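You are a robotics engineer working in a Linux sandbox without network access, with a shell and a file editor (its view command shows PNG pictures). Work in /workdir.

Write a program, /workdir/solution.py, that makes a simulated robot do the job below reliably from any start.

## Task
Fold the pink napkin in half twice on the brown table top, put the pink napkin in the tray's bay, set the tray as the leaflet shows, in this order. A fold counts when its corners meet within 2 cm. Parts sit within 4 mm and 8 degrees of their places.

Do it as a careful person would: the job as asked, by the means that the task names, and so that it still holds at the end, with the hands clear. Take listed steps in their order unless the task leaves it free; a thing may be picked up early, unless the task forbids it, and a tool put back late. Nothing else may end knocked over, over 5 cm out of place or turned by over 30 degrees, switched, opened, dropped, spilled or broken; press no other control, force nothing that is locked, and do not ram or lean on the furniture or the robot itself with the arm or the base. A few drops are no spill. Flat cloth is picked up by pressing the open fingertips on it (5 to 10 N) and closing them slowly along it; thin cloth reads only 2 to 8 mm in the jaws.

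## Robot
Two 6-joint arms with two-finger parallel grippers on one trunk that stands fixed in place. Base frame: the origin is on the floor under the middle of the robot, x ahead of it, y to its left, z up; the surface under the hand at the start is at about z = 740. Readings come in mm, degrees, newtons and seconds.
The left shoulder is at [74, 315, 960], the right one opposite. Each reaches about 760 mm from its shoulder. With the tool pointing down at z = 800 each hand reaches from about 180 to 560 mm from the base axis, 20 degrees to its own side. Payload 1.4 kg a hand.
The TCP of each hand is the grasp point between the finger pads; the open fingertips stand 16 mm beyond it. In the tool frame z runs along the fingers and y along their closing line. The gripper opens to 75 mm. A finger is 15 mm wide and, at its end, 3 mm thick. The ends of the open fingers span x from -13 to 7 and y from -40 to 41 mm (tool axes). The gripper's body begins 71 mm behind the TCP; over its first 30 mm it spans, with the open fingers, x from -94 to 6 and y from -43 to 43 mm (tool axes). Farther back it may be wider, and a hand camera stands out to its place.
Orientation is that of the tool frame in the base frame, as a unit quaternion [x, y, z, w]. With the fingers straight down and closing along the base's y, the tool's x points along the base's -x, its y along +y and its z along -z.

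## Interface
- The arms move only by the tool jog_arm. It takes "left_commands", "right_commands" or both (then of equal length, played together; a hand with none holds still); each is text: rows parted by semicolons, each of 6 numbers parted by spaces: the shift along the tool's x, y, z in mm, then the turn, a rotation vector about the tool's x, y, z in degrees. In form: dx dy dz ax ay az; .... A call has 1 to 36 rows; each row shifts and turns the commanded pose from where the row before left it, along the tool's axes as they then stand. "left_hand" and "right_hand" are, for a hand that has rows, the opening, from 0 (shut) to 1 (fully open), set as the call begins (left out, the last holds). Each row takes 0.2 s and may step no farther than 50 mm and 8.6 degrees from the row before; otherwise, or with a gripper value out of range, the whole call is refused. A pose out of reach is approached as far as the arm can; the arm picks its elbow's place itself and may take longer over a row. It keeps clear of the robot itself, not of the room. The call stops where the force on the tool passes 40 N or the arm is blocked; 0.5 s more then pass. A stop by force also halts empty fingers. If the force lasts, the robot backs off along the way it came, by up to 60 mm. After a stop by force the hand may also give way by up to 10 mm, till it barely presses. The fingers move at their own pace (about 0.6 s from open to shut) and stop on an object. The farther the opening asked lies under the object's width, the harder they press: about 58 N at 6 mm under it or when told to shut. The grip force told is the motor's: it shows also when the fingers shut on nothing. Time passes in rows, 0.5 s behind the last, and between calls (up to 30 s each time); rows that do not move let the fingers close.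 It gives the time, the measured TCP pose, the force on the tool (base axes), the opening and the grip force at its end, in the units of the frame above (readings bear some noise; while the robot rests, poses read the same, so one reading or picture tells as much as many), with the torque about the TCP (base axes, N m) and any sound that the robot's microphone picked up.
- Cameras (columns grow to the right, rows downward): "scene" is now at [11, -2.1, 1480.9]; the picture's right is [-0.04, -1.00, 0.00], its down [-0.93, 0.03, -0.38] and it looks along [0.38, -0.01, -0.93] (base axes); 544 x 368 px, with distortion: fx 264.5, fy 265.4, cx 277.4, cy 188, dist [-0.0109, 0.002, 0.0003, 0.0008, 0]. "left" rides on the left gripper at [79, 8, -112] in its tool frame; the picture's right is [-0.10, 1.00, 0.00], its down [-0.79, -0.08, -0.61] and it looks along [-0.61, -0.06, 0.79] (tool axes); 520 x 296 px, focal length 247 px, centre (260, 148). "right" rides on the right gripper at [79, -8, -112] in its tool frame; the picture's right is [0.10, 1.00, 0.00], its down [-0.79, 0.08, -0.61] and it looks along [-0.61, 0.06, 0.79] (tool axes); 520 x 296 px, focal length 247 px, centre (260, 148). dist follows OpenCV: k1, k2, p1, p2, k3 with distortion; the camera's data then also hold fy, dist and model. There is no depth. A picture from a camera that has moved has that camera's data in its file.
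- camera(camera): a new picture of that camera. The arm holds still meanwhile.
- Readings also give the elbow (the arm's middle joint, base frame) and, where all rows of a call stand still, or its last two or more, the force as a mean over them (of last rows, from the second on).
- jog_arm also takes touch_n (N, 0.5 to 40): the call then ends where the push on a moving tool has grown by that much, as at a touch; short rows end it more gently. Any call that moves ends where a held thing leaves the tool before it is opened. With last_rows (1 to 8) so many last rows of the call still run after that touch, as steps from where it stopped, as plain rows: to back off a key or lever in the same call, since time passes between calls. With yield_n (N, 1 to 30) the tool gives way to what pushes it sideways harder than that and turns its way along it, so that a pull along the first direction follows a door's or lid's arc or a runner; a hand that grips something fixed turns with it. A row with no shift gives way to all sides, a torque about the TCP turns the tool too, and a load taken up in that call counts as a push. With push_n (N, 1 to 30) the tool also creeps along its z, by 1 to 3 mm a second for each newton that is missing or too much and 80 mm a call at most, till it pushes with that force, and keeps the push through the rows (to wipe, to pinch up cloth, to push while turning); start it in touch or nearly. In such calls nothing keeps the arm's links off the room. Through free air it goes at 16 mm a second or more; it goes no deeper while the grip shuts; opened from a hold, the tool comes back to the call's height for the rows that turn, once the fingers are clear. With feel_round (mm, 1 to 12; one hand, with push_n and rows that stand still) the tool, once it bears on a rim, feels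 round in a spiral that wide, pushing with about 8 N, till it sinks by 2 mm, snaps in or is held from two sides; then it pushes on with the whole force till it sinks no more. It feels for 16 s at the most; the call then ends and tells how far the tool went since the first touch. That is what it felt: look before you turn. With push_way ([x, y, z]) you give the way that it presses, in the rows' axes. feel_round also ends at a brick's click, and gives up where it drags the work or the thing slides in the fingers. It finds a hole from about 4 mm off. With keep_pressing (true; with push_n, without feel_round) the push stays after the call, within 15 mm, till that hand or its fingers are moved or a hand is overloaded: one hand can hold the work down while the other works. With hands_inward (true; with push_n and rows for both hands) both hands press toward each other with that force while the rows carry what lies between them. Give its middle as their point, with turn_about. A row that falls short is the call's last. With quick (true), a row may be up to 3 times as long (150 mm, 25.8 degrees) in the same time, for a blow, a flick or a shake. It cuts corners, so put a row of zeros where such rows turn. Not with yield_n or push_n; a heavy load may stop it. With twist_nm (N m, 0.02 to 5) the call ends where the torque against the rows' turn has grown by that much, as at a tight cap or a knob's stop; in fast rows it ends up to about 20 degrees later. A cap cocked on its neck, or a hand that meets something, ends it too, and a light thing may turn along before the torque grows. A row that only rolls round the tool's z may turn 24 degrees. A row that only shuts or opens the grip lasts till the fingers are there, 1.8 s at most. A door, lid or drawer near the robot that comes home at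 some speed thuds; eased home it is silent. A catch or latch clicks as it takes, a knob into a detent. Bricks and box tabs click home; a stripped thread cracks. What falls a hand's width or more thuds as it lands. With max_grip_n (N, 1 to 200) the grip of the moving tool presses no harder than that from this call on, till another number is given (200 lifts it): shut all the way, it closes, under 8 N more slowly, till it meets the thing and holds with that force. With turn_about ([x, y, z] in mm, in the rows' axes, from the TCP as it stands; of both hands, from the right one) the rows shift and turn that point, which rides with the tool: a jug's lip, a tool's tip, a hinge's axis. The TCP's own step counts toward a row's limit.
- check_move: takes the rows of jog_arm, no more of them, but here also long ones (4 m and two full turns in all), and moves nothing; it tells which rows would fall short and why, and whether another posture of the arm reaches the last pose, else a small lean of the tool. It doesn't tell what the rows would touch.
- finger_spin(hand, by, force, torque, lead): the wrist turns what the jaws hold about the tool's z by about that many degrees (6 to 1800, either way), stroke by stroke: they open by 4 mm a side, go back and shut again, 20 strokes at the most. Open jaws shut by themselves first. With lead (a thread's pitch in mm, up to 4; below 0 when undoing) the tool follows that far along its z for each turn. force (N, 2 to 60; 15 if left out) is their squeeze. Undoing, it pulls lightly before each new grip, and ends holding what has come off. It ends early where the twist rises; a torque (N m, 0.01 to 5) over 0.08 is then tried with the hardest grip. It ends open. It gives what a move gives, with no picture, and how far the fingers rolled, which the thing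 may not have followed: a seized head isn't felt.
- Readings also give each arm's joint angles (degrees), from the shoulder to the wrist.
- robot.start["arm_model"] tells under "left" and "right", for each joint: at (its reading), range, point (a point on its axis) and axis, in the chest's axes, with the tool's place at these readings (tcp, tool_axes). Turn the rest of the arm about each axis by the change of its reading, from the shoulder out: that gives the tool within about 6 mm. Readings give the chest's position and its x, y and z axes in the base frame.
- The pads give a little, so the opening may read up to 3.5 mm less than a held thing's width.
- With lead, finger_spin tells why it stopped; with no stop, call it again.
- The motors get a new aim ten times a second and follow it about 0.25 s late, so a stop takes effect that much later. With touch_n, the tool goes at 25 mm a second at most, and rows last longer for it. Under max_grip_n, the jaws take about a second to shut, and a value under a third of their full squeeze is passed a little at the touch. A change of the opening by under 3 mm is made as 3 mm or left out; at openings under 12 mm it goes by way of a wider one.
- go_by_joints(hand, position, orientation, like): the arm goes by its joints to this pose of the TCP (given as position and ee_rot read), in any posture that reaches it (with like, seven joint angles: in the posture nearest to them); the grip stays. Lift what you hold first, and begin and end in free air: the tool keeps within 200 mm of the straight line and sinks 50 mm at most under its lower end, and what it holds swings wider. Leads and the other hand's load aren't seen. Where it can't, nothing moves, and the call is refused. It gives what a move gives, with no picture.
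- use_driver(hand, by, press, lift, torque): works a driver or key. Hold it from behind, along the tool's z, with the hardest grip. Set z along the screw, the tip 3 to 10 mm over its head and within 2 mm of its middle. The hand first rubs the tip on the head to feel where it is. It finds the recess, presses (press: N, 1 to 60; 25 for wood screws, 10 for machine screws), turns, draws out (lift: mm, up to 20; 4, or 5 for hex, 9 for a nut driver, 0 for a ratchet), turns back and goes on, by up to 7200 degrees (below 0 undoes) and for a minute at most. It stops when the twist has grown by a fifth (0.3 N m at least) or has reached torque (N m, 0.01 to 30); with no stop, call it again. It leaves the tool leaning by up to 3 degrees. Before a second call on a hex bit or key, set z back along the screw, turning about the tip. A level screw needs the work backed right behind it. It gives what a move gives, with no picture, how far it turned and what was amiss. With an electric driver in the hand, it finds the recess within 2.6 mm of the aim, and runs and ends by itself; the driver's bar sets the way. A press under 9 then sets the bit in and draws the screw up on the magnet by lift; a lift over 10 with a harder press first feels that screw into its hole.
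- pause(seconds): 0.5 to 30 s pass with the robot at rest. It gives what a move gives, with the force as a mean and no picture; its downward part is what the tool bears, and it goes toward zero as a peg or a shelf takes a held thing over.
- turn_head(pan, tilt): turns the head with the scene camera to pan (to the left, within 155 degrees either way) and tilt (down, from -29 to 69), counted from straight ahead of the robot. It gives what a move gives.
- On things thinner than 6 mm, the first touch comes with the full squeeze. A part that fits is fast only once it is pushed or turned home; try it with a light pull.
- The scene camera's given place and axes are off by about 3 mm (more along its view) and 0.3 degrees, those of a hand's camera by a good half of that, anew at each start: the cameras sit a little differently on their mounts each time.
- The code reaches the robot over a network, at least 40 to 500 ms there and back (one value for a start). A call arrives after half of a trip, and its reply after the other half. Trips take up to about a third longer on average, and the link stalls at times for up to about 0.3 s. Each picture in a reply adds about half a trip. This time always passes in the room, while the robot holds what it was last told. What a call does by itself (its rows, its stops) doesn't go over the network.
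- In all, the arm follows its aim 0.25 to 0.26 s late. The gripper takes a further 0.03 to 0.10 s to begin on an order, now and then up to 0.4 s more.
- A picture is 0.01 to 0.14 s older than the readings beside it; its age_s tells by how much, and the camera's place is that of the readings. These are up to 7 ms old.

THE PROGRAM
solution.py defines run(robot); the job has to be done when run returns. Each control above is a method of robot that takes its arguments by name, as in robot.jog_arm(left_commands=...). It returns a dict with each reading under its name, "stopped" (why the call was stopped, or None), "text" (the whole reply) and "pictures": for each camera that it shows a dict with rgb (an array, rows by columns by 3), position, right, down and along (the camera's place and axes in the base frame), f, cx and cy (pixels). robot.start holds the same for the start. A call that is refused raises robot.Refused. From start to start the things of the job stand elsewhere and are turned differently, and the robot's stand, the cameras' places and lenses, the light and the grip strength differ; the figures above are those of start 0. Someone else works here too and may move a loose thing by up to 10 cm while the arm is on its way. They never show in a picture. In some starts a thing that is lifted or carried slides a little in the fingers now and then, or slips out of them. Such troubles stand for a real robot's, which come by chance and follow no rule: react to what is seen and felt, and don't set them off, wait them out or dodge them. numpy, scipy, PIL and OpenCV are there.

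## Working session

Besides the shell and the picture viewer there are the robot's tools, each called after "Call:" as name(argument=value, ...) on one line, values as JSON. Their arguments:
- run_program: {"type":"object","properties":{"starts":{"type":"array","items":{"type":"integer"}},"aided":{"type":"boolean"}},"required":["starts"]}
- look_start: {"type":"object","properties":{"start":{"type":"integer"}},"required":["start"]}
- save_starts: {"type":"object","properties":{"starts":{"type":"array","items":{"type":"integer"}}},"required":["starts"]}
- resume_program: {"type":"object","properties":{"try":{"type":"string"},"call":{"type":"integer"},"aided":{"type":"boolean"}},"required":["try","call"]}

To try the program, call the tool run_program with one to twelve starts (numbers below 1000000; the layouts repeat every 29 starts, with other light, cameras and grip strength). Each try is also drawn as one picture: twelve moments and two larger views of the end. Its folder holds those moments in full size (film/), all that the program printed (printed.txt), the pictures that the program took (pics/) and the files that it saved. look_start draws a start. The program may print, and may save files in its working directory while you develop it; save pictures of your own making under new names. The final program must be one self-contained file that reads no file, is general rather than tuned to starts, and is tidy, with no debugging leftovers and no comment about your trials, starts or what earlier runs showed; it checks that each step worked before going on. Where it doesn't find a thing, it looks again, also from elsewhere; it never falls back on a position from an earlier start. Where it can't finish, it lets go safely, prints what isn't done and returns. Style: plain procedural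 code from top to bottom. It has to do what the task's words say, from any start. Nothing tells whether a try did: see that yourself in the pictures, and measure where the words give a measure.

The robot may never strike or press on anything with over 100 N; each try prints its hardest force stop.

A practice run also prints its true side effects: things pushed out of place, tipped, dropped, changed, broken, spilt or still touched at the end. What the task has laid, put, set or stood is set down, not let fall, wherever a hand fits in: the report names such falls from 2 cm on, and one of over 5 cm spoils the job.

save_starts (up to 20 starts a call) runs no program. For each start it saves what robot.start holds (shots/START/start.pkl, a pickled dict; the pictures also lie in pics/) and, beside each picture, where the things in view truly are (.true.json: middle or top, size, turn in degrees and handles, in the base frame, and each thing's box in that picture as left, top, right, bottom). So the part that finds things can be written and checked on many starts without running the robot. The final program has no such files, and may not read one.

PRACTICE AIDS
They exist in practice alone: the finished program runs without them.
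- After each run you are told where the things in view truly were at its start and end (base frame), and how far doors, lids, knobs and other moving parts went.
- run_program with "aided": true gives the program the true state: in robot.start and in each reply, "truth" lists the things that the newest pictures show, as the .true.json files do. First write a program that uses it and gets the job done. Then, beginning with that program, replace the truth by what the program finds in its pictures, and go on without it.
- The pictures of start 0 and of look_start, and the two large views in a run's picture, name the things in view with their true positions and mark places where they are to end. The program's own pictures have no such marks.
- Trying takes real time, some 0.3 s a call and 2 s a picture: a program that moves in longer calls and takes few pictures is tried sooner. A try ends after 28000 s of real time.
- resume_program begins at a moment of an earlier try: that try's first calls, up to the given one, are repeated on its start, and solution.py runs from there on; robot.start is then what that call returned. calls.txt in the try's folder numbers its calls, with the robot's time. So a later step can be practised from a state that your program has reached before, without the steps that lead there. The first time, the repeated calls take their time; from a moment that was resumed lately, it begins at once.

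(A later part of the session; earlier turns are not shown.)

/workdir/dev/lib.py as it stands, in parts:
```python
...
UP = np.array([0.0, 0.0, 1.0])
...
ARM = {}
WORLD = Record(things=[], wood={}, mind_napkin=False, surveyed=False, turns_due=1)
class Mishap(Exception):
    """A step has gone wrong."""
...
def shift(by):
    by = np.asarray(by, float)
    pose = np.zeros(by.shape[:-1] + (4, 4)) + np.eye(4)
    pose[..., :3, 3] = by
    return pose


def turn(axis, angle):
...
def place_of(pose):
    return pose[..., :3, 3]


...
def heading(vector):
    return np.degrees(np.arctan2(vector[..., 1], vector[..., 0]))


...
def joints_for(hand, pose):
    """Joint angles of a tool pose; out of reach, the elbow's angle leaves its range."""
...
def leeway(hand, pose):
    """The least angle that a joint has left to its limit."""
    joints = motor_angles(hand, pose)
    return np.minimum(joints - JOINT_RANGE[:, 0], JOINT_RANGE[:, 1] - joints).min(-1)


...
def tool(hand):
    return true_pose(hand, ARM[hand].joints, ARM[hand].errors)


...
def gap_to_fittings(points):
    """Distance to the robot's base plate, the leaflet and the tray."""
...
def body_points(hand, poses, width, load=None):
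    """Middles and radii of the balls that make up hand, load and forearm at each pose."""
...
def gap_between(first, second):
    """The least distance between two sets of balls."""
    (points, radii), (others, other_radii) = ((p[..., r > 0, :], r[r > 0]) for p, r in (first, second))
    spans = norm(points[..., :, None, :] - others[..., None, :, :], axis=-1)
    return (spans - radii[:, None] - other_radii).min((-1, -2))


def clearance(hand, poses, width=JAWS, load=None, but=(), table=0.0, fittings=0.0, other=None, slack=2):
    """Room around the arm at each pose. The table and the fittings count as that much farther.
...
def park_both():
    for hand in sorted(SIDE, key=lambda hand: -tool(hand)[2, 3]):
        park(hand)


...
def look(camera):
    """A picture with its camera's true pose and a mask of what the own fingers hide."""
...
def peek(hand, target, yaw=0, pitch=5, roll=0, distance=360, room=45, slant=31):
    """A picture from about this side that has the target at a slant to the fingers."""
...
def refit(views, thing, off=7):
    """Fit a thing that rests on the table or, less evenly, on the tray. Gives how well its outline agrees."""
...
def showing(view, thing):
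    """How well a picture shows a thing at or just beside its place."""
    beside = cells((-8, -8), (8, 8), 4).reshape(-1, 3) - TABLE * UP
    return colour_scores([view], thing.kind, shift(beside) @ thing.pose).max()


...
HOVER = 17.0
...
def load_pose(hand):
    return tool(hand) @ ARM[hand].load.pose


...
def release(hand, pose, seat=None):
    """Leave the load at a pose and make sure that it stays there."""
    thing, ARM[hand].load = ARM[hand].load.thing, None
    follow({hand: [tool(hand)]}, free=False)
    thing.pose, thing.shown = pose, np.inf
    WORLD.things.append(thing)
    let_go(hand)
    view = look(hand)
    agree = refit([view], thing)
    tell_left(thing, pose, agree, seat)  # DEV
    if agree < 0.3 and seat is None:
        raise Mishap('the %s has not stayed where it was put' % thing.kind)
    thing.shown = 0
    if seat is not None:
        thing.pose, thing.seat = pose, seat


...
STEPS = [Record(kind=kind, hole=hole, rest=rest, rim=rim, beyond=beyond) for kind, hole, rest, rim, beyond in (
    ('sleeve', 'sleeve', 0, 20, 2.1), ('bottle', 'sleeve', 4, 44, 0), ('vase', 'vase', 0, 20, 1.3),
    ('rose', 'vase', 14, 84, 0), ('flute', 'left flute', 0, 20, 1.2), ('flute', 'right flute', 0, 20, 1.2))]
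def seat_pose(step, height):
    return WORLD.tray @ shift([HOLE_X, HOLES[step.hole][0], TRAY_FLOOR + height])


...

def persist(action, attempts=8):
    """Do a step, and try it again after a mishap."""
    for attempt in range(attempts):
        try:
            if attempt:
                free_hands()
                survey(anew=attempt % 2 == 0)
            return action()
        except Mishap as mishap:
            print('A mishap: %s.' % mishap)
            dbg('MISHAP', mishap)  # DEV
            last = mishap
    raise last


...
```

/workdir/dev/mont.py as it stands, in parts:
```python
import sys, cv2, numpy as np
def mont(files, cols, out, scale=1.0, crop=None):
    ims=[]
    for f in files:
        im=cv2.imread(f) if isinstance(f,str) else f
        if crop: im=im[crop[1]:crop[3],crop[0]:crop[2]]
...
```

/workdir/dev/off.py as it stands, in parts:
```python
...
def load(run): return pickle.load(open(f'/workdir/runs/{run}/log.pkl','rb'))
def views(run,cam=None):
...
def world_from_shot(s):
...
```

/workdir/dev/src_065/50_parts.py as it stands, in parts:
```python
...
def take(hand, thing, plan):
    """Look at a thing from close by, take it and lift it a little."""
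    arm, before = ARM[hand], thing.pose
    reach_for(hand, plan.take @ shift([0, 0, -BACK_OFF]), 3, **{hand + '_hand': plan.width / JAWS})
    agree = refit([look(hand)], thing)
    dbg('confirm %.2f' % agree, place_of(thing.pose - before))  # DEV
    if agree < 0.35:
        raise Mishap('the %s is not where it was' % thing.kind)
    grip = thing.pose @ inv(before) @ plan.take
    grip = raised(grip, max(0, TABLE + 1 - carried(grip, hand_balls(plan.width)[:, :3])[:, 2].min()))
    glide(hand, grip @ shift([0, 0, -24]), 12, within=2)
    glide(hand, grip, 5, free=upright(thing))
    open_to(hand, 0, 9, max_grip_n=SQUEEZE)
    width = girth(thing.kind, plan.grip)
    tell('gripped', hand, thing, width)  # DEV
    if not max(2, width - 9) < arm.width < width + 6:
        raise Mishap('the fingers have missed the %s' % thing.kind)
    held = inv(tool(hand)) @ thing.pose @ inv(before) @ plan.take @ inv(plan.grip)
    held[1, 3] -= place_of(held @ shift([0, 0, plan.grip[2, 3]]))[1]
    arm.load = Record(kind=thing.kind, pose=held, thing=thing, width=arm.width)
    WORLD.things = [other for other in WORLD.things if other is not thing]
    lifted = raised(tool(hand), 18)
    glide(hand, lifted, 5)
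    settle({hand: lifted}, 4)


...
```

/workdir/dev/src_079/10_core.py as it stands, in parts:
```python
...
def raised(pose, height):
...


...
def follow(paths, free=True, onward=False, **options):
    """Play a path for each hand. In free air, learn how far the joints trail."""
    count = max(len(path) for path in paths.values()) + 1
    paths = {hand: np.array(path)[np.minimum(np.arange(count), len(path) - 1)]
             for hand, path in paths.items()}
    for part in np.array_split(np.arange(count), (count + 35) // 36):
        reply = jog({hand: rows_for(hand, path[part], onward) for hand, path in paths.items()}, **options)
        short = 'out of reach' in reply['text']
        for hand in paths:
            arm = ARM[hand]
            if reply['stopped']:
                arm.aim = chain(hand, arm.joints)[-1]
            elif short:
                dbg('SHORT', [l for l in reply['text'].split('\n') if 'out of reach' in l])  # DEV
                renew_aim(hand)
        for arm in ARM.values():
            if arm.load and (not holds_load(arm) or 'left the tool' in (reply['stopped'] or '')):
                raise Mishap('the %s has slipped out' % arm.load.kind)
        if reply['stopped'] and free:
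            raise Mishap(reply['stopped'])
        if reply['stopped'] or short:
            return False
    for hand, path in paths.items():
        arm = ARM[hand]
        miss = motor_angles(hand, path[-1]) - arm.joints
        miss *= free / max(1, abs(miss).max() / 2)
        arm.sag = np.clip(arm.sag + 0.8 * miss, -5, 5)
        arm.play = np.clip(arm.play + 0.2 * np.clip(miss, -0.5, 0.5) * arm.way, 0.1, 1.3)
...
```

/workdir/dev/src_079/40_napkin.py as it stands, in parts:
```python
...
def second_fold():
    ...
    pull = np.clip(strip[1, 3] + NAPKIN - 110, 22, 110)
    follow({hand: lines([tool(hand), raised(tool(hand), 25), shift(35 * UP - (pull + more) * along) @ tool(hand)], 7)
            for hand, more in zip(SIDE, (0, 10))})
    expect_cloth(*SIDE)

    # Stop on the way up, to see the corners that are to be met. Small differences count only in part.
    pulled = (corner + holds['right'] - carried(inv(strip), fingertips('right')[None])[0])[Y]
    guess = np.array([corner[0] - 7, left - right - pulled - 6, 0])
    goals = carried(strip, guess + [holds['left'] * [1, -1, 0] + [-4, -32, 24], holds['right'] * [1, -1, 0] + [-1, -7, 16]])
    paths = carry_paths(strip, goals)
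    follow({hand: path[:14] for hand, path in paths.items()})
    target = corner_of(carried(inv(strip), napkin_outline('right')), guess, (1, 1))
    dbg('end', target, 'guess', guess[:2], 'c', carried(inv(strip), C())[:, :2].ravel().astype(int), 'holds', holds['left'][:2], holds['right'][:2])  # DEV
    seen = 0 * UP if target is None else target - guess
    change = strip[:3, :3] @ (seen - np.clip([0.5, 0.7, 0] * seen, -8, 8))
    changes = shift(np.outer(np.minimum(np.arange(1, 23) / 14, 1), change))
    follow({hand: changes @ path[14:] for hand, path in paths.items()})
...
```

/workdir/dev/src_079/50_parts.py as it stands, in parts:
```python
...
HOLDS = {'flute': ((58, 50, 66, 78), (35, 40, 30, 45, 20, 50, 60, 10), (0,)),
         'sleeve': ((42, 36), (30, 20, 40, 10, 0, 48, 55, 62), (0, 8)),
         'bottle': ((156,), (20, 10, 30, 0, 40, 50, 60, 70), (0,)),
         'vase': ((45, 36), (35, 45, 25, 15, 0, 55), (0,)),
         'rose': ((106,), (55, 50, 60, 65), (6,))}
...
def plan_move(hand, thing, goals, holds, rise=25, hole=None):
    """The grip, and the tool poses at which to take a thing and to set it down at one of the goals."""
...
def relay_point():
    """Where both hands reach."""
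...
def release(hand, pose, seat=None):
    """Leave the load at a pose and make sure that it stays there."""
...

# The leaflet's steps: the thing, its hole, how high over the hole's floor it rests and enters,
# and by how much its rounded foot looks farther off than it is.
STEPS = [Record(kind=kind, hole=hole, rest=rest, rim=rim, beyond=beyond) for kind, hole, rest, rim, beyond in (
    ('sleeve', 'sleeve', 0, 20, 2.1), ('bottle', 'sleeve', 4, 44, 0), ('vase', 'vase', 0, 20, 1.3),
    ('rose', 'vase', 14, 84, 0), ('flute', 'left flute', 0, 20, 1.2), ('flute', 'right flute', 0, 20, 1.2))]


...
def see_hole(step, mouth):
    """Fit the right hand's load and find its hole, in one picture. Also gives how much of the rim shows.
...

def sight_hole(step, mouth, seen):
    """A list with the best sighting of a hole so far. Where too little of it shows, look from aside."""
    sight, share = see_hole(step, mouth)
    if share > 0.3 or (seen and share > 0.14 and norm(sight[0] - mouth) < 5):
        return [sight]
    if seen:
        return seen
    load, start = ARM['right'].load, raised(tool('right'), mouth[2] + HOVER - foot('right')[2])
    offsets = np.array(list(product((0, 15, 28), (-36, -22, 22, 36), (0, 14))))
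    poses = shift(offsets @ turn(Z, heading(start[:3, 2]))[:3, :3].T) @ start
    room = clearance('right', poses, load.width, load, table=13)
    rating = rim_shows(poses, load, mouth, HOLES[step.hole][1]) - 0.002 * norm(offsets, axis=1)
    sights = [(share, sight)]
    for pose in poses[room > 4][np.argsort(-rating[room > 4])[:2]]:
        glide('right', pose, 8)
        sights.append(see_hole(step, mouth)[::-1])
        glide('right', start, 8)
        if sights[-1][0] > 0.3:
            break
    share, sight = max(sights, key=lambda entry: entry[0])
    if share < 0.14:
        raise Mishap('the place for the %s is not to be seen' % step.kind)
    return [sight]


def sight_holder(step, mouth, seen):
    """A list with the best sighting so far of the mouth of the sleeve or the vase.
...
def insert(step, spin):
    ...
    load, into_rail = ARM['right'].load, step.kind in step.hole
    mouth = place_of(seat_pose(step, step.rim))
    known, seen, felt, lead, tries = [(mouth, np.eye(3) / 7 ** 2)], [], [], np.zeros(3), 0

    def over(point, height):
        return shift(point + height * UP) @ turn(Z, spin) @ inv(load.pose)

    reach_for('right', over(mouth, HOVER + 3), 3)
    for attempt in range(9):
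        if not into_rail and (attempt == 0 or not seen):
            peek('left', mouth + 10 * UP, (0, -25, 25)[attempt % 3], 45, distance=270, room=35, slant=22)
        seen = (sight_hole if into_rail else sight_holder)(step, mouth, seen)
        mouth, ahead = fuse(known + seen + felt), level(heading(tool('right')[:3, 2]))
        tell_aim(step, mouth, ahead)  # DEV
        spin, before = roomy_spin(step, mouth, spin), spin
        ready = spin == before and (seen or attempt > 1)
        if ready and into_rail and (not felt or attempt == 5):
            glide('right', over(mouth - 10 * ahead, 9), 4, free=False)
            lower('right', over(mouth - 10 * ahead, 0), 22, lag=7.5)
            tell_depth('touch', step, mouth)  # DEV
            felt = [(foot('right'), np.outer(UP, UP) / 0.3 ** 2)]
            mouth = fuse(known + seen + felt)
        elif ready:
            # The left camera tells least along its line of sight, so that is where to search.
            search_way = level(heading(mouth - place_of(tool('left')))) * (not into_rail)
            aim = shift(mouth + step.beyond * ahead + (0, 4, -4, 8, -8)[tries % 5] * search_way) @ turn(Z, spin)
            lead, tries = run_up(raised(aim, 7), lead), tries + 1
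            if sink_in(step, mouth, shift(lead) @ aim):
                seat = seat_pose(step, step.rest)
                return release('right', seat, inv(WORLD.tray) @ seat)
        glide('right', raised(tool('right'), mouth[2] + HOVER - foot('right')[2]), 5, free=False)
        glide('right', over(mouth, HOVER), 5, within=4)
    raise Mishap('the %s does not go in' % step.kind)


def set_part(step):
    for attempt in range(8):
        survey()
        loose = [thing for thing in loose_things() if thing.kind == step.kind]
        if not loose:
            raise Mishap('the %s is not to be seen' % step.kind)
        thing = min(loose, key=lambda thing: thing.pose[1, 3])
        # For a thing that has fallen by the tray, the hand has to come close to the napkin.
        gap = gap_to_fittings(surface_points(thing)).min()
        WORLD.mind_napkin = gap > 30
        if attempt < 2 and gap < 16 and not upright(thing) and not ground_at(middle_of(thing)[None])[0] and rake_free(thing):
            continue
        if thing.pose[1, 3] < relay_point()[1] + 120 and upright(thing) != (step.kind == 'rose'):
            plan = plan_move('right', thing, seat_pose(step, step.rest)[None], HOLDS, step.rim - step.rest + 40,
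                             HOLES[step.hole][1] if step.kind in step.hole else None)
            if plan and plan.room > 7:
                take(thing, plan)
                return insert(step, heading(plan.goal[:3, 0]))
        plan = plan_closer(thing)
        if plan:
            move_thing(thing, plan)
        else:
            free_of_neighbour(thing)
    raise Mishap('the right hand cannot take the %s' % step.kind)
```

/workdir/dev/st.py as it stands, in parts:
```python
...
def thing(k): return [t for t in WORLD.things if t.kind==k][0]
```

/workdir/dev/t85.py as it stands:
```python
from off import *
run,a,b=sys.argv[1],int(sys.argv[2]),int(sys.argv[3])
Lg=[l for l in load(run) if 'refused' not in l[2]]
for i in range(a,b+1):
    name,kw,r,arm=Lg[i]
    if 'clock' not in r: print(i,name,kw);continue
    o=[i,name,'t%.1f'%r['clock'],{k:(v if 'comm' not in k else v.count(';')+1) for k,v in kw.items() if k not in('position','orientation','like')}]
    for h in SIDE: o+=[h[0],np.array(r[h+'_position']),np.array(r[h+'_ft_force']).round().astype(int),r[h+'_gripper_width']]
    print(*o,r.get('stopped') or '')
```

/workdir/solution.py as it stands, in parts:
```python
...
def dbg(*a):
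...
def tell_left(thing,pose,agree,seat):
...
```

```bash
cd /workdir/dev; cat off.py | head -50; cat > t97.py <<'E'
from off import *
import lib,pickle
for run,n,ck in (('079_start509',474,5),('079_start509',514,5),('079_start514',318,5)):
    _,arm,w,t=pickle.load(open('../runs/%s/ck_%d.pkl'%(run,ck),'rb'))
    vars(WORLD).update(w);Lg=[l for l in load(run) if 'refused' not in l[2]]
    ARM.update(Lg[n+1][3]);WORLD.things=[t for t in WORLD.things if t.kind!='bottle'];WORLD.mind_napkin=True
    step=STEPS[1];mouth=place_of(seat_pose(step,step.rim));l=ARM['right'].load
    spin=heading(load_pose('right')[:3,0])
    way=shift(mouth + np.outer((step.rest - step.rim, 0, HOVER), UP))
    for ch in (0,10,-10,20,-20,30,-30,45,-45):
        P=way@turn(Z,spin+ch)@inv(l.pose)
        pts,rad=body_points('right',P,l.width)
        print(run,ch,clearance('right',P,l.width,table=13,fittings=12),leeway('right',P),(gap_to_fittings(pts)-rad).min(-1),joints_for('right',P)[0],'other',gap_between((pts,rad),body_points('left',tool('left'),l.width)))
E
python3 t97.py; grep -B4 -A8 'blocked' ../runs/079*/dbg.txt | cut -c1-200
```

```text
import sys; sys.path.insert(0,'/workdir/dev')
import lib as L, numpy as np, pickle, cv2, json, copy, time
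from lib import *
from mont import mont
from lg import shot, get
np.set_printoptions(precision=1,suppress=True,linewidth=170)
L.dbg=lambda *a: print(*[('%.1f'%x if isinstance(x,float) else x) for x in a])
class One:
    def __init__(s,r): s.r=r
    def camera(s,camera): return s.r
def load(run): return pickle.load(open(f'/workdir/runs/{run}/log.pkl','rb'))
def views(run,cam=None):
    o=[]
    for i,(name,kw,r,arm) in enumerate(load(run)):
        if name=='camera' and (cam is None or kw['camera']==cam):
            ARM.update(arm);WORLD.robot=One(r);v=look(kw['camera']);v.n=i;v.truth=r.get('truth');v.arm=arm;o.append(v)
    return o
def shotview(s,cam='scene'):
    d,th=shot(s);start_arms(d);WORLD.robot=One(d);return look(cam),th
def bgr(v,k=1): return cv2.resize(v.rgb[...,::-1].astype(np.uint8),None,fx=k,fy=k,interpolation=cv2.INTER_CUBIC)
def dots(im,px,k=1,c=(0,255,0),r=1):
    for p in np.reshape(px,(-1,2)):
        if abs(p).max()<5000: cv2.circle(im,tuple(((p+.5)*k-.5).round().astype(int).tolist()),r,c,-1)
    return im
def world_from_shot(s):
    "truth world of a saved start; hands parked"
    d,th=shot(s);start_arms(d)
    for h in SIDE: ARM[h].joints=joints_for(h,parking_pose(h))
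    WORLD.things=[];nap=None
    for t in th:
        kind=t['name'].split()[-1];c=np.array(t.get('centre',t.get('top')))
        if kind in PROFILE: WORLD.things.append(Record(kind=kind,seat=None,shown=0,pose=shift(c)@turn(Z,t['yaw'])@turn(Y,t['tilt'])@shift([0,0,-height_of(kind)/2])))
        if kind=='tray': WORLD.tray=shift([*c[:2],TABLE])@turn(Z,t['yaw']+90)
        if kind=='napkin': nap=np.array(t['own_corners'])
    lf=[t for t in th if t['name']=='leaflet']
    WORLD.leaflet=shift([*lf[0]['centre'][:2],TABLE])@turn(Z,lf[0]['yaw']+90)@shift([-96,0,0]) if lf else shift([nap[:,0].max()+25,nap[:,1].mean(),TABLE])
    WORLD.table=place_of(WORLD.tray)+[190,325,0]
    return nap
def truth_things(truth):
    o=[]
    for t in truth or []:
        kind=t['name'].split()[-1];c=np.array(t.get('centre',t.get('top')))
        if kind in PROFILE: o.append(Record(kind=kind,c=c,pose=shift(c)@turn(Z,t['yaw'])@turn(Y,t['tilt'])@shift([0,0,-height_of(kind)/2])))
        if kind=='tray': WORLD.tray=shift([*c[:2],TABLE])@turn(Z,t['yaw']+90)
    WORLD.leaflet=shift([900,0,740]);WORLD.things=o
    return o
def draw(v,t,pose,k=2,im=None,c=(0,255,0)):
    im=bgr(v,k) if im is None else im
    p,n,m=seen_outline(v,t,pose)
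    return dots(im,project(v,carried(pose,p)),k,c,1) if len(p) else im
079_start509 0 [ 59.2  54.9 -99. ] [23.5  6.  -8.9] [111.6 151.6 168.6] [ 0.4 49.3 52.6 52.1 87.1  1.6] other [59.2 54.9 55.4]
079_start509 10 [ 80.9 -99.  -99. ] [20.9 -0.9 -8.9] [111.6 151.6 168.6] [-0.2 50.4 50.5 53.9 82.5 -8. ] other [80.9 78.2 78.9]
079_start509 -10 [ 37.5  31.  -99. ] [24.3  7.7 -8.9] [111.6 151.6 168.6] [ 1.1 48.9 53.3 51.7 91.8 11.2] other [37.5 31.  32.2]
079_start509 20 [ 90.4 -99.  -99. ] [16.1 -8.9 -8.9] [111.6 151.6 168.6] [ -0.8  52.3  46.8  57.4  78.1 -17.8] other [90.4 92.5 94.3]
079_start509 -20 [ 19.    7.3 -99. ] [23.6  6.1 -8.9] [111.6 151.6 168.6] [ 1.8 49.3 52.6 52.7 96.5 20.9] other [19.   7.3 10.2]
079_start509 30 [ 92.3 -99.  -99. ] [ 7.6 -8.9 -8.9] [111.6 151.6 168.6] [ -1.3  55.4  40.9  62.6  74.1 -27.8] other [92.3 94.  97.2]
079_start509 -30 [ 10.1 -99.  -99. ] [21.  -0.6 -8.9] [111.6 151.6 168.6] [  2.5  50.3  50.4  55.3 101.   30.7] other [10.1 -7.8 -2.8]
079_start509 45 [-99. -99. -99.] [-8.9 -8.9 -8.9] [111.6 151.6 168.6] [ -1.9  65.4  21.1  77.4  69.1 -43.4] other [ 93.9  97.3 100.1]
079_start509 -45 [  9.2 -99.  -99. ] [12.7 -8.9 -8.9] [111.6 151.6 168.6] [  3.4  53.7  43.9  62.1 107.   45.9] other [ 9.2 -9.1 -4.5]
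079_start509 0 [ 56.5 -99.  -99. ] [21.9  1.6 -8.9] [115.5 155.5 172.5] [ 0.8 49.6 51.2 52.6 88.5  1.9] other [56.5 52.4 52.9]
079_start509 10 [ 78.1 -99.  -99. ] [19.9 -8.9 -8.9] [115.5 155.5 172.5] [ 0.2 50.5 49.7 54.  83.8 -7.7] other [78.1 75.3 76.1]
079_start509 -10 [ 35.5  28.7 -99. ] [22.1  2.2 -8.9] [115.5 155.5 172.5] [ 1.5 49.6 51.4 52.7 93.2 11.4] other [35.5 28.7 30.3]
079_start509 20 [ 87.9 -99.  -99. ] [15.9 -8.9 -8.9] [115.5 155.5 172.5] [ -0.4  52.1  46.6  56.9  79.3 -17.4] other [87.9 92.2 91.9]
079_start509 -20 [ 18.4 -99.  -99. ] [20.6 -3.  -8.9] [115.5 155.5 172.5] [ 2.1 50.2 50.1 54.2 97.9 21. ] other [18.4  6.1  9.1]
079_start509 30 [ 90. -99. -99.] [ 8.6 -8.9 -8.9] [115.5 155.5 172.5] [ -0.9  54.7  41.5  61.6  75.1 -27.3] other [90.  91.5 94.8]
079_start509 -30 [ 12. -99. -99.] [17.1 -8.9 -8.9] [115.5 155.5 172.5] [  2.7  51.6  47.3  57.3 102.3  30.8] other [12.  -5.2 -0.7]
079_start509 45 [-99. -99. -99.] [-8.9 -8.9 -8.9] [115.5 155.5 172.5] [ -1.6  62.6  25.8  74.   69.7 -42.7] other [91.8 95.1 98. ]
079_start509 -45 [ 10.3 -99.  -99. ] [ 5.5 -8.9 -8.9] [115.5 155.5 172.5] [  3.6  55.7  39.2  65.3 108.2  46.1] other [10.3 -7.3 -2.3]
079_start514 0 [ 35.4  28.3 -99. ] [26.  10.8 -8.8] [116.4 156.4 173.4] [ 0.8 49.  52.5 50.7 93.  10.7] other [35.4 28.3 29.7]
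079_start514 10 [ 56.5  52.2 -99. ] [25.6 10.  -9.1] [116.4 156.4 173.4] [ 0.1 49.2 52.1 50.8 88.   1.2] other [56.5 52.2 52.5]
079_start514 -10 [ 18.2   5.6 -99. ] [24.8  8.6 -9.1] [116.4 156.4 173.4] [ 1.5 49.6 51.4 52.2 97.9 20.3] other [18.2  5.6  8.1]
079_start514 20 [ 78.2  75.1 -99. ] [23.5  6.  -9.1] [116.4 156.4 173.4] [-0.6 50.2 50.3 52.4 83.1 -8.3] other [78.2 75.1 75.7]
079_start514 -20 [ 11.6  -5.9 -99. ] [21.9  2.1 -9.1] [116.4 156.4 173.4] [  2.2  50.9  48.7  55.3 102.6  30. ] other [11.6 -5.9 -2.1]
079_start514 30 [ 86.9 -99.  -99. ] [19.4 -9.1 -9.1] [116.4 156.4 173.4] [ -1.2  52.   46.8  55.7  78.3 -17.9] other [86.9 91.4 90.9]
079_start514 -30 [ 10.6 -99.  -99. ] [16.6 -9.1 -9.1] [116.4 156.4 173.4] [  2.8  53.3  44.1  60.1 106.9  40.1] other [10.6 -6.6 -2.7]
079_start514 45 [ 89.8 -99.  -99. ] [ 7.  -9.1 -9.1] [116.4 156.4 173.4] [ -2.   57.1  36.9  64.3  72.  -32.9] other [89.8 92.1 95.3]
079_start514 -45 [-99. -99. -99.] [-4.  -9.1 -9.1] [116.4 156.4 173.4] [  3.7  60.2  30.5  72.1 112.3  55.9] other [10.1 -8.2 -5.4]
../runs/079_start501/dbg.txt-#282 t584 CHECKPOINT 5
../runs/079_start501/dbg.txt-#285 t589 plan left bottle h152 p60 w51 750,276 to 436,-51 room 21
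../runs/079_start501/dbg.txt-#287 t594 confirm 0.57 [ 4.3 -3.6  3.2]
../runs/079_start501/dbg.txt-#290 t601 gripped 23.8 of 27.3
../runs/079_start501/dbg.txt:#295 t607 STOPPED stopped in row 2 (left hand): the arm was blocked; the commanded pose is now the measured one {}
../runs/079_start501/dbg.txt:#295 t607 MISHAP stopped in row 2 (left hand): the arm was blocked; the commanded pose is now the measured one
../runs/079_start501/dbg.txt-#300 t618   load 0.58 1 [-2.6  3.   2.7] tilt [ 0.9 -0.5]
../runs/079_start501/dbg.txt-#305 t624   lags [-0.9  0.2  2.9  5.7]
../runs/079_start501/dbg.txt-#310 t630 left bottle 0.56 2,-4,4 true -4,-1,0 t0
../runs/079_start501/dbg.txt-#314 t636 plan right bottle h154 p30 w51 435,-56 to 600,-289 room 118
../runs/079_start501/dbg.txt-#316 t641 confirm 0.67 [-14.9   1.2  -0.1]
../runs/079_start501/dbg.txt-#323 t652 gripped 25.7 of 27.2
../runs/079_start501/dbg.txt-#332 t670   watch 0.91 [ 21.7 -17.8  -3.9]
../runs/079_start501/dbg.txt-#332 t670   load 0.63 1 [ 7.4 -9.   0.4] tilt [-2.   2.8]
--
../runs/079_start509/dbg.txt-#46 t108 CHECKPOINT 0
../runs/079_start509/dbg.txt-#49 t117 plan left bottle h152 p60 w51 758,262 to 635,411 room 71
../runs/079_start509/dbg.txt-#52 t123 confirm 0.55 [-7.6  3.4  3.2]
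../runs/079_start509/dbg.txt-#59 t134 gripped 26.0 of 27.3
../runs/079_start509/dbg.txt:#66 t146 STOPPED stopped in row 2 (left hand): the arm was blocked; the commanded pose is now the measured one {}
../runs/079_start509/dbg.txt:#66 t146 MISHAP stopped in row 2 (left hand): the arm was blocked; the commanded pose is now the measured one
../runs/079_start509/dbg.txt-#72 t161   load 0.67 1 [ 8.7 -3.  -0.4] tilt [-1.9  0.6]
../runs/079_start509/dbg.txt-#77 t168   lags [0.2 2.5 4.6 7.2]
../runs/079_start509/dbg.txt-#82 t175 left bottle 0.73 3,-6,4 true 5,-13,0 t0
../runs/079_start509/dbg.txt-#86 t181 plan left bottle h154 p20 w51 432,-53 to 585,320 room 131
../runs/079_start509/dbg.txt-#88 t187 confirm 0.55 [ 0.5 -2.8 -0.7]
../runs/079_start509/dbg.txt-#93 t197 gripped 25.5 of 27.2
../runs/079_start509/dbg.txt-#99 t210   load 0.73 1 [14.9 -2.3 -8.3] tilt [-3.9  1.3]
../runs/079_start509/dbg.txt-#102 t215   lags [ 2.5 10.1]
```

```bash
cd /workdir/runs; for f in 07[89]*/dbg.txt; do awk -v f=${f:0:12} '/plan right bottle/{if(p)print f,p,n,t; p=$7" "$11" "$13;n=0;t=""} /D low/&&p{n++} / load /&&p&&t==""{t=$0; sub(/.*tilt/,"",t)} /CHECKPOINT 6/&&p{print f,p,n,t;p=""}' $f; done; cd ../dev; python3 t85.py 079_start501 289 296 | cut -c1-200;  python3 t85.py 079_start509 58 67 | cut -c1-200
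```

```text
078_start435 p20 510,-188 125 2  [-2.   0.5]
078_start436 p62 370,-72 18 0  [1.6 0. ]
078_start436 p20 447,-290 99 1  [-0.6  0.3]
078_start438 p20 458,-245 119 1  [-1.3  0.7]
078_start440 p20 502,-348 98 3  [-1.9  2.5]
078_start444 p30 550,-398 96 1  [-1.2  0.5]
078_start445 p30 561,-396 93 1  [ 0.2 -0.3]
078_start447 p40 611,-341 90 1  [-2.2  1.3]
078_start450 p20 454,-297 122 1  [-1.7  0.2]
078_start452 p20 504,-387 108 1  [-1.5  2.2]
078_start458 p20 508,-400 106 1  [-1.7  0.8]
078_start462 p20 451,-348 109 1  [-1.3  0.7]
078_start468 p30 604,-293 123 1  [0.1 0.9]
079_start494 p20 456,-296 120 1  [-1.1  0.5]
079_start495 p20 552,-346 110 1  [-1.   0.1]
079_start499 p30 605,-242 124 1  [-1.2  0.8]
079_start501 p30 600,-289 118 1  [-2.   2.8]
079_start504 p20 505,-238 116 2  [-1.1  0.1]
079_start506 p20 555,-347 98 1  [-1.   1.1]
079_start507 p40 606,-393 91 2  [-2.4  1. ]
079_start509 p30 599,-287 120 0  [-4.2  2.6]
079_start509 p30 598,-287 111 0  [-3.7  2. ]
079_start509 p30 599,-287 108 2  [-1.2  0.2]
079_start512 p20 496,-396 101 1  [-0.6  0.2]
079_start514 p30 602,-292 122 0  [-2.2  1.7]
079_start514 p30 602,-292 114 1  [-1.7  2. ]
079_start517 p30 553,-346 97 3  [-1.3  1.5]
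079_start521 p40 609,-247 113 1  [-2.3  1.7]
289 jog_arm t598.1 {'left_commands': 7} l [755.2 265.5 899.3] [0 0 0] 51.0 r [ 232.2 -488.8 1030.4] [0 0 0] 69.1 
290 jog_arm t600.7 {'left_hand': 0.0, 'left_commands': 9} l [755.5 265.5 898.9] [-2  0  1] 23.8 r [ 232.2 -488.8 1030.4] [ 0  0 -1] 69.1 
291 jog_arm t602.3 {'left_commands': 5} l [745.3 265.4 901.3] [-3  0 -5] 23.8 r [ 232.2 -488.8 1030.4] [0 0 0] 69.1 
292 jog_arm t603.2 {'left_commands': 2} l [750.2 266.9 900.8] [-4  0 -3] 23.8 r [ 232.2 -488.8 1030.4] [ 0  1 -1] 69.1 
293 jog_arm t604.2 {'left_commands': 2} l [751.3 263.7 902.9] [ 1  0 -2] 23.8 r [ 232.2 -488.8 1030.4] [ 0  0 -1] 69.1 
294 jog_arm t605.2 {'left_commands': 2} l [753.9 266.4 903.7] [ 3  0 -3] 23.8 r [ 232.2 -488.8 1030.4] [0 1 1] 69.1 
295 jog_arm t606.6 {'left_commands': 2} l [752.1 264.8 900.6] [1 1 0] 23.8 r [ 232.2 -488.9 1030.4] [0 0 0] 69.1 stopped in row 2 (left hand): the arm was blocked; the commanded pose is now the measur
296 pause t608.2 {'seconds': 1} l [752.1 264.8 900.7] [1 1 0] 23.8 r [ 232.2 -488.9 1030.4] [0 0 1] 69.1 
58 jog_arm t131.5 {'left_commands': 6} l [752.9 259.8 910.9] [-3  1  0] 51.0 r [ 233.2 -478.8 1022.1] [0 1 1] 74.9 
59 jog_arm t134.2 {'left_hand': 0.0, 'left_commands': 9} l [754.1 260.2 911.2] [0 0 2] 26.0 r [ 233.2 -478.8 1022.1] [ 1 -1  0] 74.9 
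60 jog_arm t135.9 {'left_commands': 5} l [747.3 260.7 913.8] [ 0 -1 -3] 26.0 r [ 233.2 -478.8 1022.1] [ 0 -1  0] 74.9 
61 jog_arm t137.1 {'left_commands': 2} l [746.1 260.9 914.3] [-2  0 -5] 26.0 r [ 233.2 -478.8 1022.1] [-1  0  0] 74.9 
62 jog_arm t138.1 {'left_commands': 2} l [749.  261.3 920.9] [ 0 -1 -4] 26.0 r [ 233.1 -478.8 1022.1] [0 1 0] 74.9 
63 jog_arm t139.2 {'left_commands': 2} l [749.8 261.1 919.9] [ 1  0 -4] 26.0 r [ 233.2 -478.8 1022.1] [0 0 0] 74.9 
64 jog_arm t140.3 {'left_commands': 2} l [753.2 260.7 925.2] [-2  0 -4] 26.0 r [ 233.2 -478.8 1022.1] [0 1 0] 74.9 
65 jog_arm t144.8 {'left_commands': 16} l [639.5 405.2 916.4] [ 0 -1 -3] 26.0 r [ 233.2 -478.8 1022.2] [0 0 0] 74.9 
66 jog_arm t146.4 {'left_commands': 2} l [634.2 407.8 911.3] [-1  0  1] 26.0 r [ 233.2 -478.8 1022.2] [ 0  0 -1] 74.9 stopped in row 2 (left hand): the arm was blocked; the commanded pose is now the m
67 pause t148.1 {'seconds': 1} l [634.2 407.7 911.4] [-1  0 -1] 26.0 r [ 233.2 -478.8 1022.2] [-1  0 -1] 74.9 
```

```bash
cd /workdir/dev; python3 - <<'E'
import re
def sub(f,a,b):
    s=open(f).read();assert s.count(a)==1,(f,a,s.count(a));open(f,'w').write(s.replace(a,b))
P='src/50_parts.py'
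sub(P,'''# The leaflet's steps: the thing, its hole, how high over the hole's floor it rests and enters,
# and by how much its rounded foot looks farther off than it is.
STEPS = [Record(kind=kind, hole=hole, rest=rest, rim=rim, beyond=beyond) for kind, hole, rest, rim, beyond in (
    ('sleeve', 'sleeve', 0, 20, 2.1), ('bottle', 'sleeve', 4, 44, 0), ('vase', 'vase', 0, 20, 1.3),
    ('rose', 'vase', 14, 84, 0), ('flute', 'left flute', 0, 20, 1.2), ('flute', 'right flute', 0, 20, 1.2))]
''','''# The leaflet's steps: the thing, its hole, how high over the hole's floor it rests and enters, how far
# the hand must be able to raise it, and by how much its rounded foot looks farther off than it is.
STEPS = [Record(**dict(zip(('kind', 'hole', 'rest', 'rim', 'rise', 'beyond'), step))) for step in (
    ('sleeve', 'sleeve', 0, 20, 60, 2.1), ('bottle', 'sleeve', 4, 44, 120, 0),
    ('vase', 'vase', 0, 20, 60, 1.3), ('rose', 'vase', 14, 84, 110, 0),
    ('flute', 'left flute', 0, 20, 60, 1.2), ('flute', 'right flute', 0, 20, 60, 1.2))]
''')
sub(P,"HOLDS, step.rim - step.rest + 40,","HOLDS, step.rise,")
sub(P,'''def sight_hole(step, mouth, seen):
    """A list with the best sighting of a hole so far. Where too little of it shows, look from aside."""
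    sight, share = see_hole(step, mouth)
    if share > 0.3 or (seen and share > 0.14 and norm(sight[0] - mouth) < 5):''','''def sight_hole(step, mouth, seen, doubt):
    """A list with the best sighting of a hole so far. Where too little of it shows, look from aside."""
    sight, share = see_hole(step, mouth)
    if share > 0.3 or (seen and share > 0.14 and norm(sight[0] - mouth) < doubt):''')
sub(P,'''    for attempt in range(9):
        if not into_rail and (attempt == 0 or not seen):
            peek('left', mouth + 10 * UP, (0, -25, 25)[attempt % 3], 45, distance=270, room=35, slant=22)
        seen = (sight_hole if into_rail else sight_holder)(step, mouth, seen)
''','''    for attempt in range(10):
        if not into_rail and (attempt == 0 or not seen):
            peek('left', mouth + 10 * UP, (0, -25, 25)[attempt % 3], 45, distance=270, room=35, slant=22)
        seen = sight_hole(step, mouth, seen, 9 if tries else 5) if into_rail else sight_holder(step, mouth, seen)
''')
sub(P,"if ready and into_rail and (not felt or attempt == 5):","if ready and into_rail and not felt:")
sub(P,'''                return release('right', seat, inv(WORLD.tray) @ seat)
''','''                return release('right', seat, inv(WORLD.tray) @ seat)
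            if into_rail and tries % 3 == 0:
                seen, felt = [], []
''')
C='src/10_core.py'
sub(C,'''    """Play a path for each hand. In free air, learn how far the joints trail."""''','''    """Play a path for each hand. In free air, learn how far the joints trail.

    A single step may be too small to free a loaded joint, which the robot tells as a block.
    """''')
sub(C,"        if reply['stopped'] and free:\n","        if reply['stopped'] and free and (count > 2 or 'blocked' not in reply['stopped']):\n")
sub('src/40_napkin.py',"[-1, -7, 16]","[-1, -5, 16]")
E
./build.sh; cat > t98.py <<'E'
from off import *
for s in range(29):
    world_from_shot(s);WORLD.mind_napkin=True;step=STEPS[1]
    b=[t for t in WORLD.things if t.kind=='bottle'][0];sl=[t for t in WORLD.things if t.kind=='sleeve'][0]
    sl.pose=seat_pose(STEPS[0],0);b.pose=shift(relay_point());WORLD.things=[b,sl];o=[s,place_of(sl.pose).round()]
    for rise in (80,120):
        p=plan_move('right',b,seat_pose(step,step.rest)[None],HOLDS,rise)
        g=p.goal;T=raised(g,57)@turn(Y,5)@p.grip
        o+=['p%d'%round(np.degrees(np.arccos(-p.grip[2,2]))),'%d'%leeway('right',T),'hd%d'%heading(g[:3,0])]
    print(*o)
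E
time python3 t98.py
```

```text
0 [ 502. -193.  748.] p20 14 hd9 p20 14 hd9
1 [ 452. -293.  748.] p20 25 hd0 p20 25 hd0
2 [ 552. -343.  748.] p20 -8 hd0 p30 27 hd0
3 [ 452. -243.  748.] p20 24 hd9 p20 24 hd9
4 [ 602. -293.  748.] p30 -8 hd0 p40 31 hd0
5 [ 502. -343.  748.] p20 17 hd-10 p20 17 hd-10
6 [ 602. -243.  748.] p30 -8 hd10 p40 29 hd10
7 [ 552. -193.  748.] p30 25 hd10 p30 25 hd10
8 [ 602. -293.  748.] p30 -8 hd0 p40 31 hd0
9 [ 552. -393.  748.] p20 -8 hd-10 p30 26 hd-10
10 [ 552. -393.  748.] p20 -8 hd-10 p30 26 hd-10
11 [ 502. -243.  748.] p20 17 hd9 p20 17 hd9
12 [ 602. -343.  748.] p30 -8 hd0 p40 30 hd0
13 [ 552. -343.  748.] p20 -8 hd0 p30 27 hd0
14 [ 602. -393.  748.] p40 26 hd-10 p40 26 hd-10
15 [ 452. -293.  748.] p20 25 hd0 p20 25 hd0
16 [ 602. -293.  748.] p30 -8 hd0 p40 31 hd0
17 [ 502. -393.  748.] p20 15 hd-10 p20 15 hd-10
18 [ 602. -293.  748.] p30 -8 hd0 p40 31 hd0
19 [ 502. -393.  748.] p20 15 hd-10 p20 15 hd-10
20 [ 552. -243.  748.] p20 -8 hd9 p30 27 hd10
21 [ 602. -293.  748.] p30 -8 hd0 p40 31 hd0
22 [ 602. -193.  748.] p40 25 hd10 p40 25 hd10
23 [ 502. -393.  748.] p20 15 hd-10 p20 15 hd-10
24 [ 552. -343.  748.] p20 -8 hd0 p30 27 hd0
25 [ 502. -293.  748.] p20 17 hd0 p20 17 hd0
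26 [ 502. -343.  748.] p20 17 hd-10 p20 17 hd-10
27 [ 452. -343.  748.] p20 24 hd-10 p20 24 hd-10
28 [ 602. -243.  748.] p30 -8 hd10 p40 29 hd10
real	0m12.915s
user	0m12.537s
sys	0m0.483s
```

```bash
cd /workdir/runs; grep -h -E 'EXC|REFUSED' 06[5-9]*/dbg.txt 07*/dbg.txt | cut -c1-260 | tail -20; cat 079*/printed.txt | sort | uniq -c | sort -rn | head -20
```

```text
#468 t755 EXC File "solution.py", line 451, in reach_for raise Mishap('the %s hand finds no way' % hand) <run_path>.Mishap: the right hand finds no way
#241 t506 REFUSED go_by_joints it found no way there; nothing moved
#157 t372 REFUSED go_by_joints it found no way there; nothing moved
#158 t373 REFUSED go_by_joints it found no way there; nothing moved
#124 t333 REFUSED go_by_joints it found no way there; nothing moved
#125 t335 REFUSED go_by_joints it found no way there; nothing moved
#126 t336 REFUSED go_by_joints it found no way there; nothing moved
#158 t363 REFUSED go_by_joints it found no way there; nothing moved
#159 t364 REFUSED go_by_joints it found no way there; nothing moved
#114 t318 REFUSED go_by_joints it found no way there; nothing moved
#114 t318 REFUSED go_by_joints it found no way there; nothing moved
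      4 A mishap: the rose has slipped out.
      3 A mishap: the bottle has swung too far in the fingers.
      2 A mishap: the flute does not go in.
      2 A mishap: stopped in row 2 (left hand): the arm was blocked; the commanded pose is now the measured one.
      1 A mishap: the sleeve has slipped out.
      1 A mishap: the rose has not stayed where it was put.
      1 A mishap: the fingers have missed the sleeve.
      1 A mishap: the fingers have missed the rose.
      1 A mishap: no hand can take the rose.
```

```bash
cd /workdir/runs; for k in sleeve bottle vase rose flute; do echo $k; grep -h -B1 'CHECKPOINT' 07[89]*/dbg.txt | grep "left $k" | awk '{printf "%s[%s] ",$5,$6}'; echo; done
```

```text
sleeve
0.90[1,-1,-6] 0.97[0,-3,-8] 0.97[3,-5,-6] 0.94[6,3,-4] 0.93[1,-2,-3] 0.91[0,-1,1] 0.93[6,-1,-5] 0.93[5,3,-6] 0.93[3,-1,-4] 0.93[-2,-1,0] 0.60[7,-3,-2] 0.93[4,2,-5] 0.96[-4,-1,-9] 0.91[6,-4,-3] 0.94[3,-2,-6] 0.96[4,-1,-3] 0.96[7,-8,-8] 0.92[4,-5,-3] 0.94[6,-5,-3] 0.94[9,-4,-7] 0.88[5,1,-4] 0.91[6,-1,-5] 0.89[7,-1,-4] 0.95[4,-2,-6] 
bottle
0.70[-10,-5,4] 0.80[-5,-7,-2] 0.82[-13,-5,0] 0.76[-4,4,4] 0.71[-11,-2,5] 0.60[0,-1,-3] 0.83[8,-3,0] 0.79[-4,1,1] 0.79[-5,-1,3] 0.53[6,-3,2] 0.82[-4,-1,0] 0.85[5,-2,-1] 0.78[-10,-4,-1] 0.71[0,-1,4] 0.88[0,-1,2] 0.86[3,-3,3] 0.69[-9,-10,-2] 0.77[-5,-4,4] 0.81[0,-3,4] 0.79[5,-5,0] 0.85[0,-1,1] 0.90[4,1,3] 0.74[3,-2,2] 0.73[3,0,0] 
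vase
0.87[-2,2,-2] 0.96[-3,2,-4] 0.94[-3,1,-2] 0.88[0,-2,2] 0.83[-1,-2,5] 0.87[2,1,2] 0.96[1,6,-2] 0.93[2,1,2] 0.89[-2,-1,5] 0.88[1,5,-2] 0.88[2,2,-1] 0.87[-6,5,-4] 0.91[5,1,3] 0.92[1,1,0] 0.86[1,-2,1] 0.91[1,0,-4] 0.87[0,-2,1] 0.60[2,-3,6] 0.88[5,-2,-3] 0.90[3,4,1] 0.89[1,0,0] 0.86[2,0,2] 0.84[1,2,-1] 
rose
0.58[4,-4,-3] 0.57[0,-5,-6] 0.55[2,-1,-1] 0.53[4,-1,-2] 0.50[3,-2,-1] 0.59[2,0,-4] 0.61[1,2,-2] 0.64[2,-4,-3] 0.56[1,-2,-5] 0.53[1,-1,-7] 0.46[3,-3,0] 0.66[4,-5,-4] 0.62[4,-7,-3] 0.54[3,-11,-3] 0.52[3,-3,-1] 0.55[4,-6,-1] 0.56[4,-7,-1] 0.66[4,3,-1] 0.62[0,0,-2] 0.55[2,-3,-1] 0.34[2,-1,-5] 
flute
0.76[-8,0,1] 0.83[-6,3,-1] 0.84[-8,-1,1] 0.87[-4,3,2] 0.74[0,0,2] 0.77[-1,7,6] 0.81[-3,0,2] 0.82[-1,-1,3] 0.71[-2,-1,-2] 0.76[0,7,-3] 0.88[-3,-2,-2] 0.86[0,4,-3] 0.76[-11,-4,-4] 0.84[-8,6,-4] 0.89[-2,-2,1] 0.80[1,-2,3] 0.90[-3,-2,2] 0.92[-1,-1,1] 0.83[-1,1,3] 0.80[0,-5,3] 0.86[-4,-10,-3] 0.81[0,-2,-5] 0.74[-3,-5,1] 0.75[-2,-2,4] 0.68[-1,-5,4] 0.89[0,-3,1] 0.83[1,1,2] 0.89[0,-1,0] 0.79[-1,-3,1] 0.90[1,-1,3] 0.85[2,0,4] 0.82[-2,-1,1] 0.83[-3,0,-1] 
```

```bash
cd /workdir/dev; cat > t99.py <<'E'
from off import *
import glob,os
for d in sorted(glob.glob('../runs/079*')):
    run=os.path.basename(d);V=views(run);o=[run[-3:]]
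    for ck in range(5,11):
        f='%s/ck_%d.pkl'%(d,ck)
        if not os.path.exists(f): continue
        n,arm,w,t=pickle.load(open(f,'rb'));vars(WORLD).update(w);th=WORLD.things[-1]
        Lg=load(run);ok=[i for i,l in enumerate(Lg) if 'refused' not in l[2]];n=ok[n]
        hand=[v for v in V if v.n<=n][-1];before=[v for v in V if v.n<n and v.camera=='scene'][-1];after=[v for v in V if v.n>n and v.camera=='scene']
        o+=['| %s h%.2f s%.2f/%.2f'%(th.kind[:2],showing(hand,th),showing(after[0],th) if after else -9,showing(before,th))]
    print(*o)
E
time python3 t99.py
```

```text
494 | sl h0.47 s0.74/0.02 | bo h0.29 s0.49/0.00 | va h0.42 s0.71/0.00 | ro h0.37 s0.35/0.07 | fl h0.61 s0.58/0.03 | fl h0.45 s-9.00/0.02
495 | sl h0.47 s0.59/0.01 | bo h0.25 s0.58/0.00 | va h0.46 s0.67/0.00 | ro h0.50 s0.35/0.06 | fl h0.69 s0.61/0.05 | fl h0.42 s-9.00/0.02
499 | sl h0.25 s0.55/0.00 | bo h0.13 s0.49/0.00 | va h0.47 s0.68/0.00 | ro h0.35 s0.36/0.04 | fl h0.74 s0.70/0.02 | fl h0.33 s-9.00/0.06
501 | sl h0.36 s0.57/0.00 | bo h0.14 s0.54/0.00 | va h0.47 s0.69/0.00 | ro h0.38 s0.36/0.05 | fl h0.73 s0.56/0.00 | fl h0.35 s-9.00/0.07
504 | sl h0.34 s0.73/0.00 | bo h0.33 s0.55/0.00 | va h0.42 s0.71/0.00 | ro h0.48 s0.37/0.06 | fl h0.71 s0.59/0.01 | fl h0.62 s-9.00/-0.01
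506 | sl h0.46 s0.50/0.02 | bo h0.31 s0.50/0.00 | va h0.46 s0.72/0.01 | ro h0.47 s0.37/0.07 | fl h0.73 s0.65/0.04
507 | sl h0.44 s0.65/0.01 | bo h0.17 s0.62/0.00 | va h0.55 s0.67/0.02 | ro h0.53 s0.38/0.05 | fl h0.57 s0.68/0.04 | fl h0.03 s-9.00/0.09
509 | sl h0.43 s0.69/0.00 | bo h0.20 s0.48/0.00 | va h0.42 s0.69/-0.00 | ro h0.52 s0.36/0.05
512 | sl h0.32 s0.46/0.00 | bo h0.32 s0.60/0.00 | va h0.30 s0.70/0.00 | ro h0.41 s0.39/0.07 | fl h0.72 s0.61/0.13 | fl h0.30 s-9.00/-0.01
514 | sl h0.41 s0.61/0.01 | bo h0.15 s0.55/0.00 | va h0.48 s0.68/0.00 | ro h0.45 s0.38/0.04 | fl h0.69 s0.67/0.00 | fl h0.37 s-9.00/0.09
517 | sl h0.38 s0.48/0.01 | bo h0.19 s0.47/0.00 | va h0.47 s0.72/0.01 | ro h0.52 s0.38/0.07 | fl h0.66 s0.65/0.03 | fl h0.29 s-9.00/-0.01
521 | sl h0.36 s0.61/0.00 | bo h0.16 s0.60/0.00 | va h0.43 s0.71/0.00 | ro h0.42 s0.38/0.04 | fl h0.73 s0.74/0.01 | fl h0.36 s-9.00/0.06
real	0m40.686s
user	0m37.948s
sys	0m2.945s
```

```bash
cd /workdir/dev; python3 - <<'E'
def sub(f,a,b):
    s=open(f).read();assert s.count(a)==1,(f,a,s.count(a));open(f,'w').write(s.replace(a,b))
P='src/50_parts.py'
sub(P,'''    view = look(hand)
    agree = refit([view], thing)
    tell_left(thing, pose, agree, seat)  # DEV
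    if agree < 0.3 and seat is None:
        raise Mishap('the %s has not stayed where it was put' % thing.kind)
    thing.shown = 0
    if seat is not None:
        thing.pose, thing.seat = pose, seat
''','''    agree = refit([look(hand)], thing)
    tell_left(thing, pose, agree, seat)  # DEV
    stays = agree > (0.3 if seat is None else 0.5)
    if seat is not None:
        thing.pose = pose
        if not stays:
            park_both()
            stays = showing(look('scene'), thing) > 0.2
    if not stays:
        raise Mishap('the %s has not stayed where it was put' % thing.kind)
    thing.shown, thing.seat = 0, seat
''')
M='src/60_main.py'
sub(M,'''def persist(action, attempts=8):''','''def troubles():
    """Besides mishaps: calls that the robot refuses, and fits for which a picture shows too little."""
    return Mishap, WORLD.robot.Refused, ValueError, IndexError


def persist(action, attempts=8):''')
s=open(M).read();s=s.replace('except Mishap as mishap','except troubles() as mishap');open(M,'w').write(s)
sub(M,"            dbg('MISHAP', mishap)  # DEV\n","            dbg('MISHAP', mishap, '' if isinstance(mishap, Mishap) else traceback.format_exc())  # DEV\n")
E
grep -n 'troubles' src/*; grep -n 'seat' src/*.py | grep -v seat_pose; ./exp.sh "" none.py "CAP=2100"; tail -3 ../solution.py; python3 -m pyflakes lib.py 2>/dev/null | head
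```

```text
src/60_main.py:41:def troubles():
src/60_main.py:54:        except troubles() as mishap:
src/60_main.py:129:    except troubles() as mishap:
src/60_main.py:134:        except troubles() as mishap:
src/38_survey.py:101:    return [thing for thing in WORLD.things if thing.seat is None]
src/38_survey.py:135:                thing = Record(kind=kind, pose=pose, score=scores.max(), seat=None, shown=0)
src/38_survey.py:176:        if thing.seat is not None:
src/38_survey.py:177:            thing.pose = WORLD.tray @ thing.seat
src/38_survey.py:197:    known = [thing for thing in WORLD.things if thing.seat is not None
src/50_parts.py:197:def release(hand, pose, seat=None):
src/50_parts.py:205:    tell_left(thing, pose, agree, seat)  # DEV
src/50_parts.py:206:    stays = agree > (0.3 if seat is None else 0.5)
src/50_parts.py:207:    if seat is not None:
src/50_parts.py:214:    thing.shown, thing.seat = 0, seat
src/50_parts.py:481:                return release('right', seat, inv(WORLD.tray) @ seat)
    if PEEP: look('right');dbg('PEEP',tag)

CAP=2100
```

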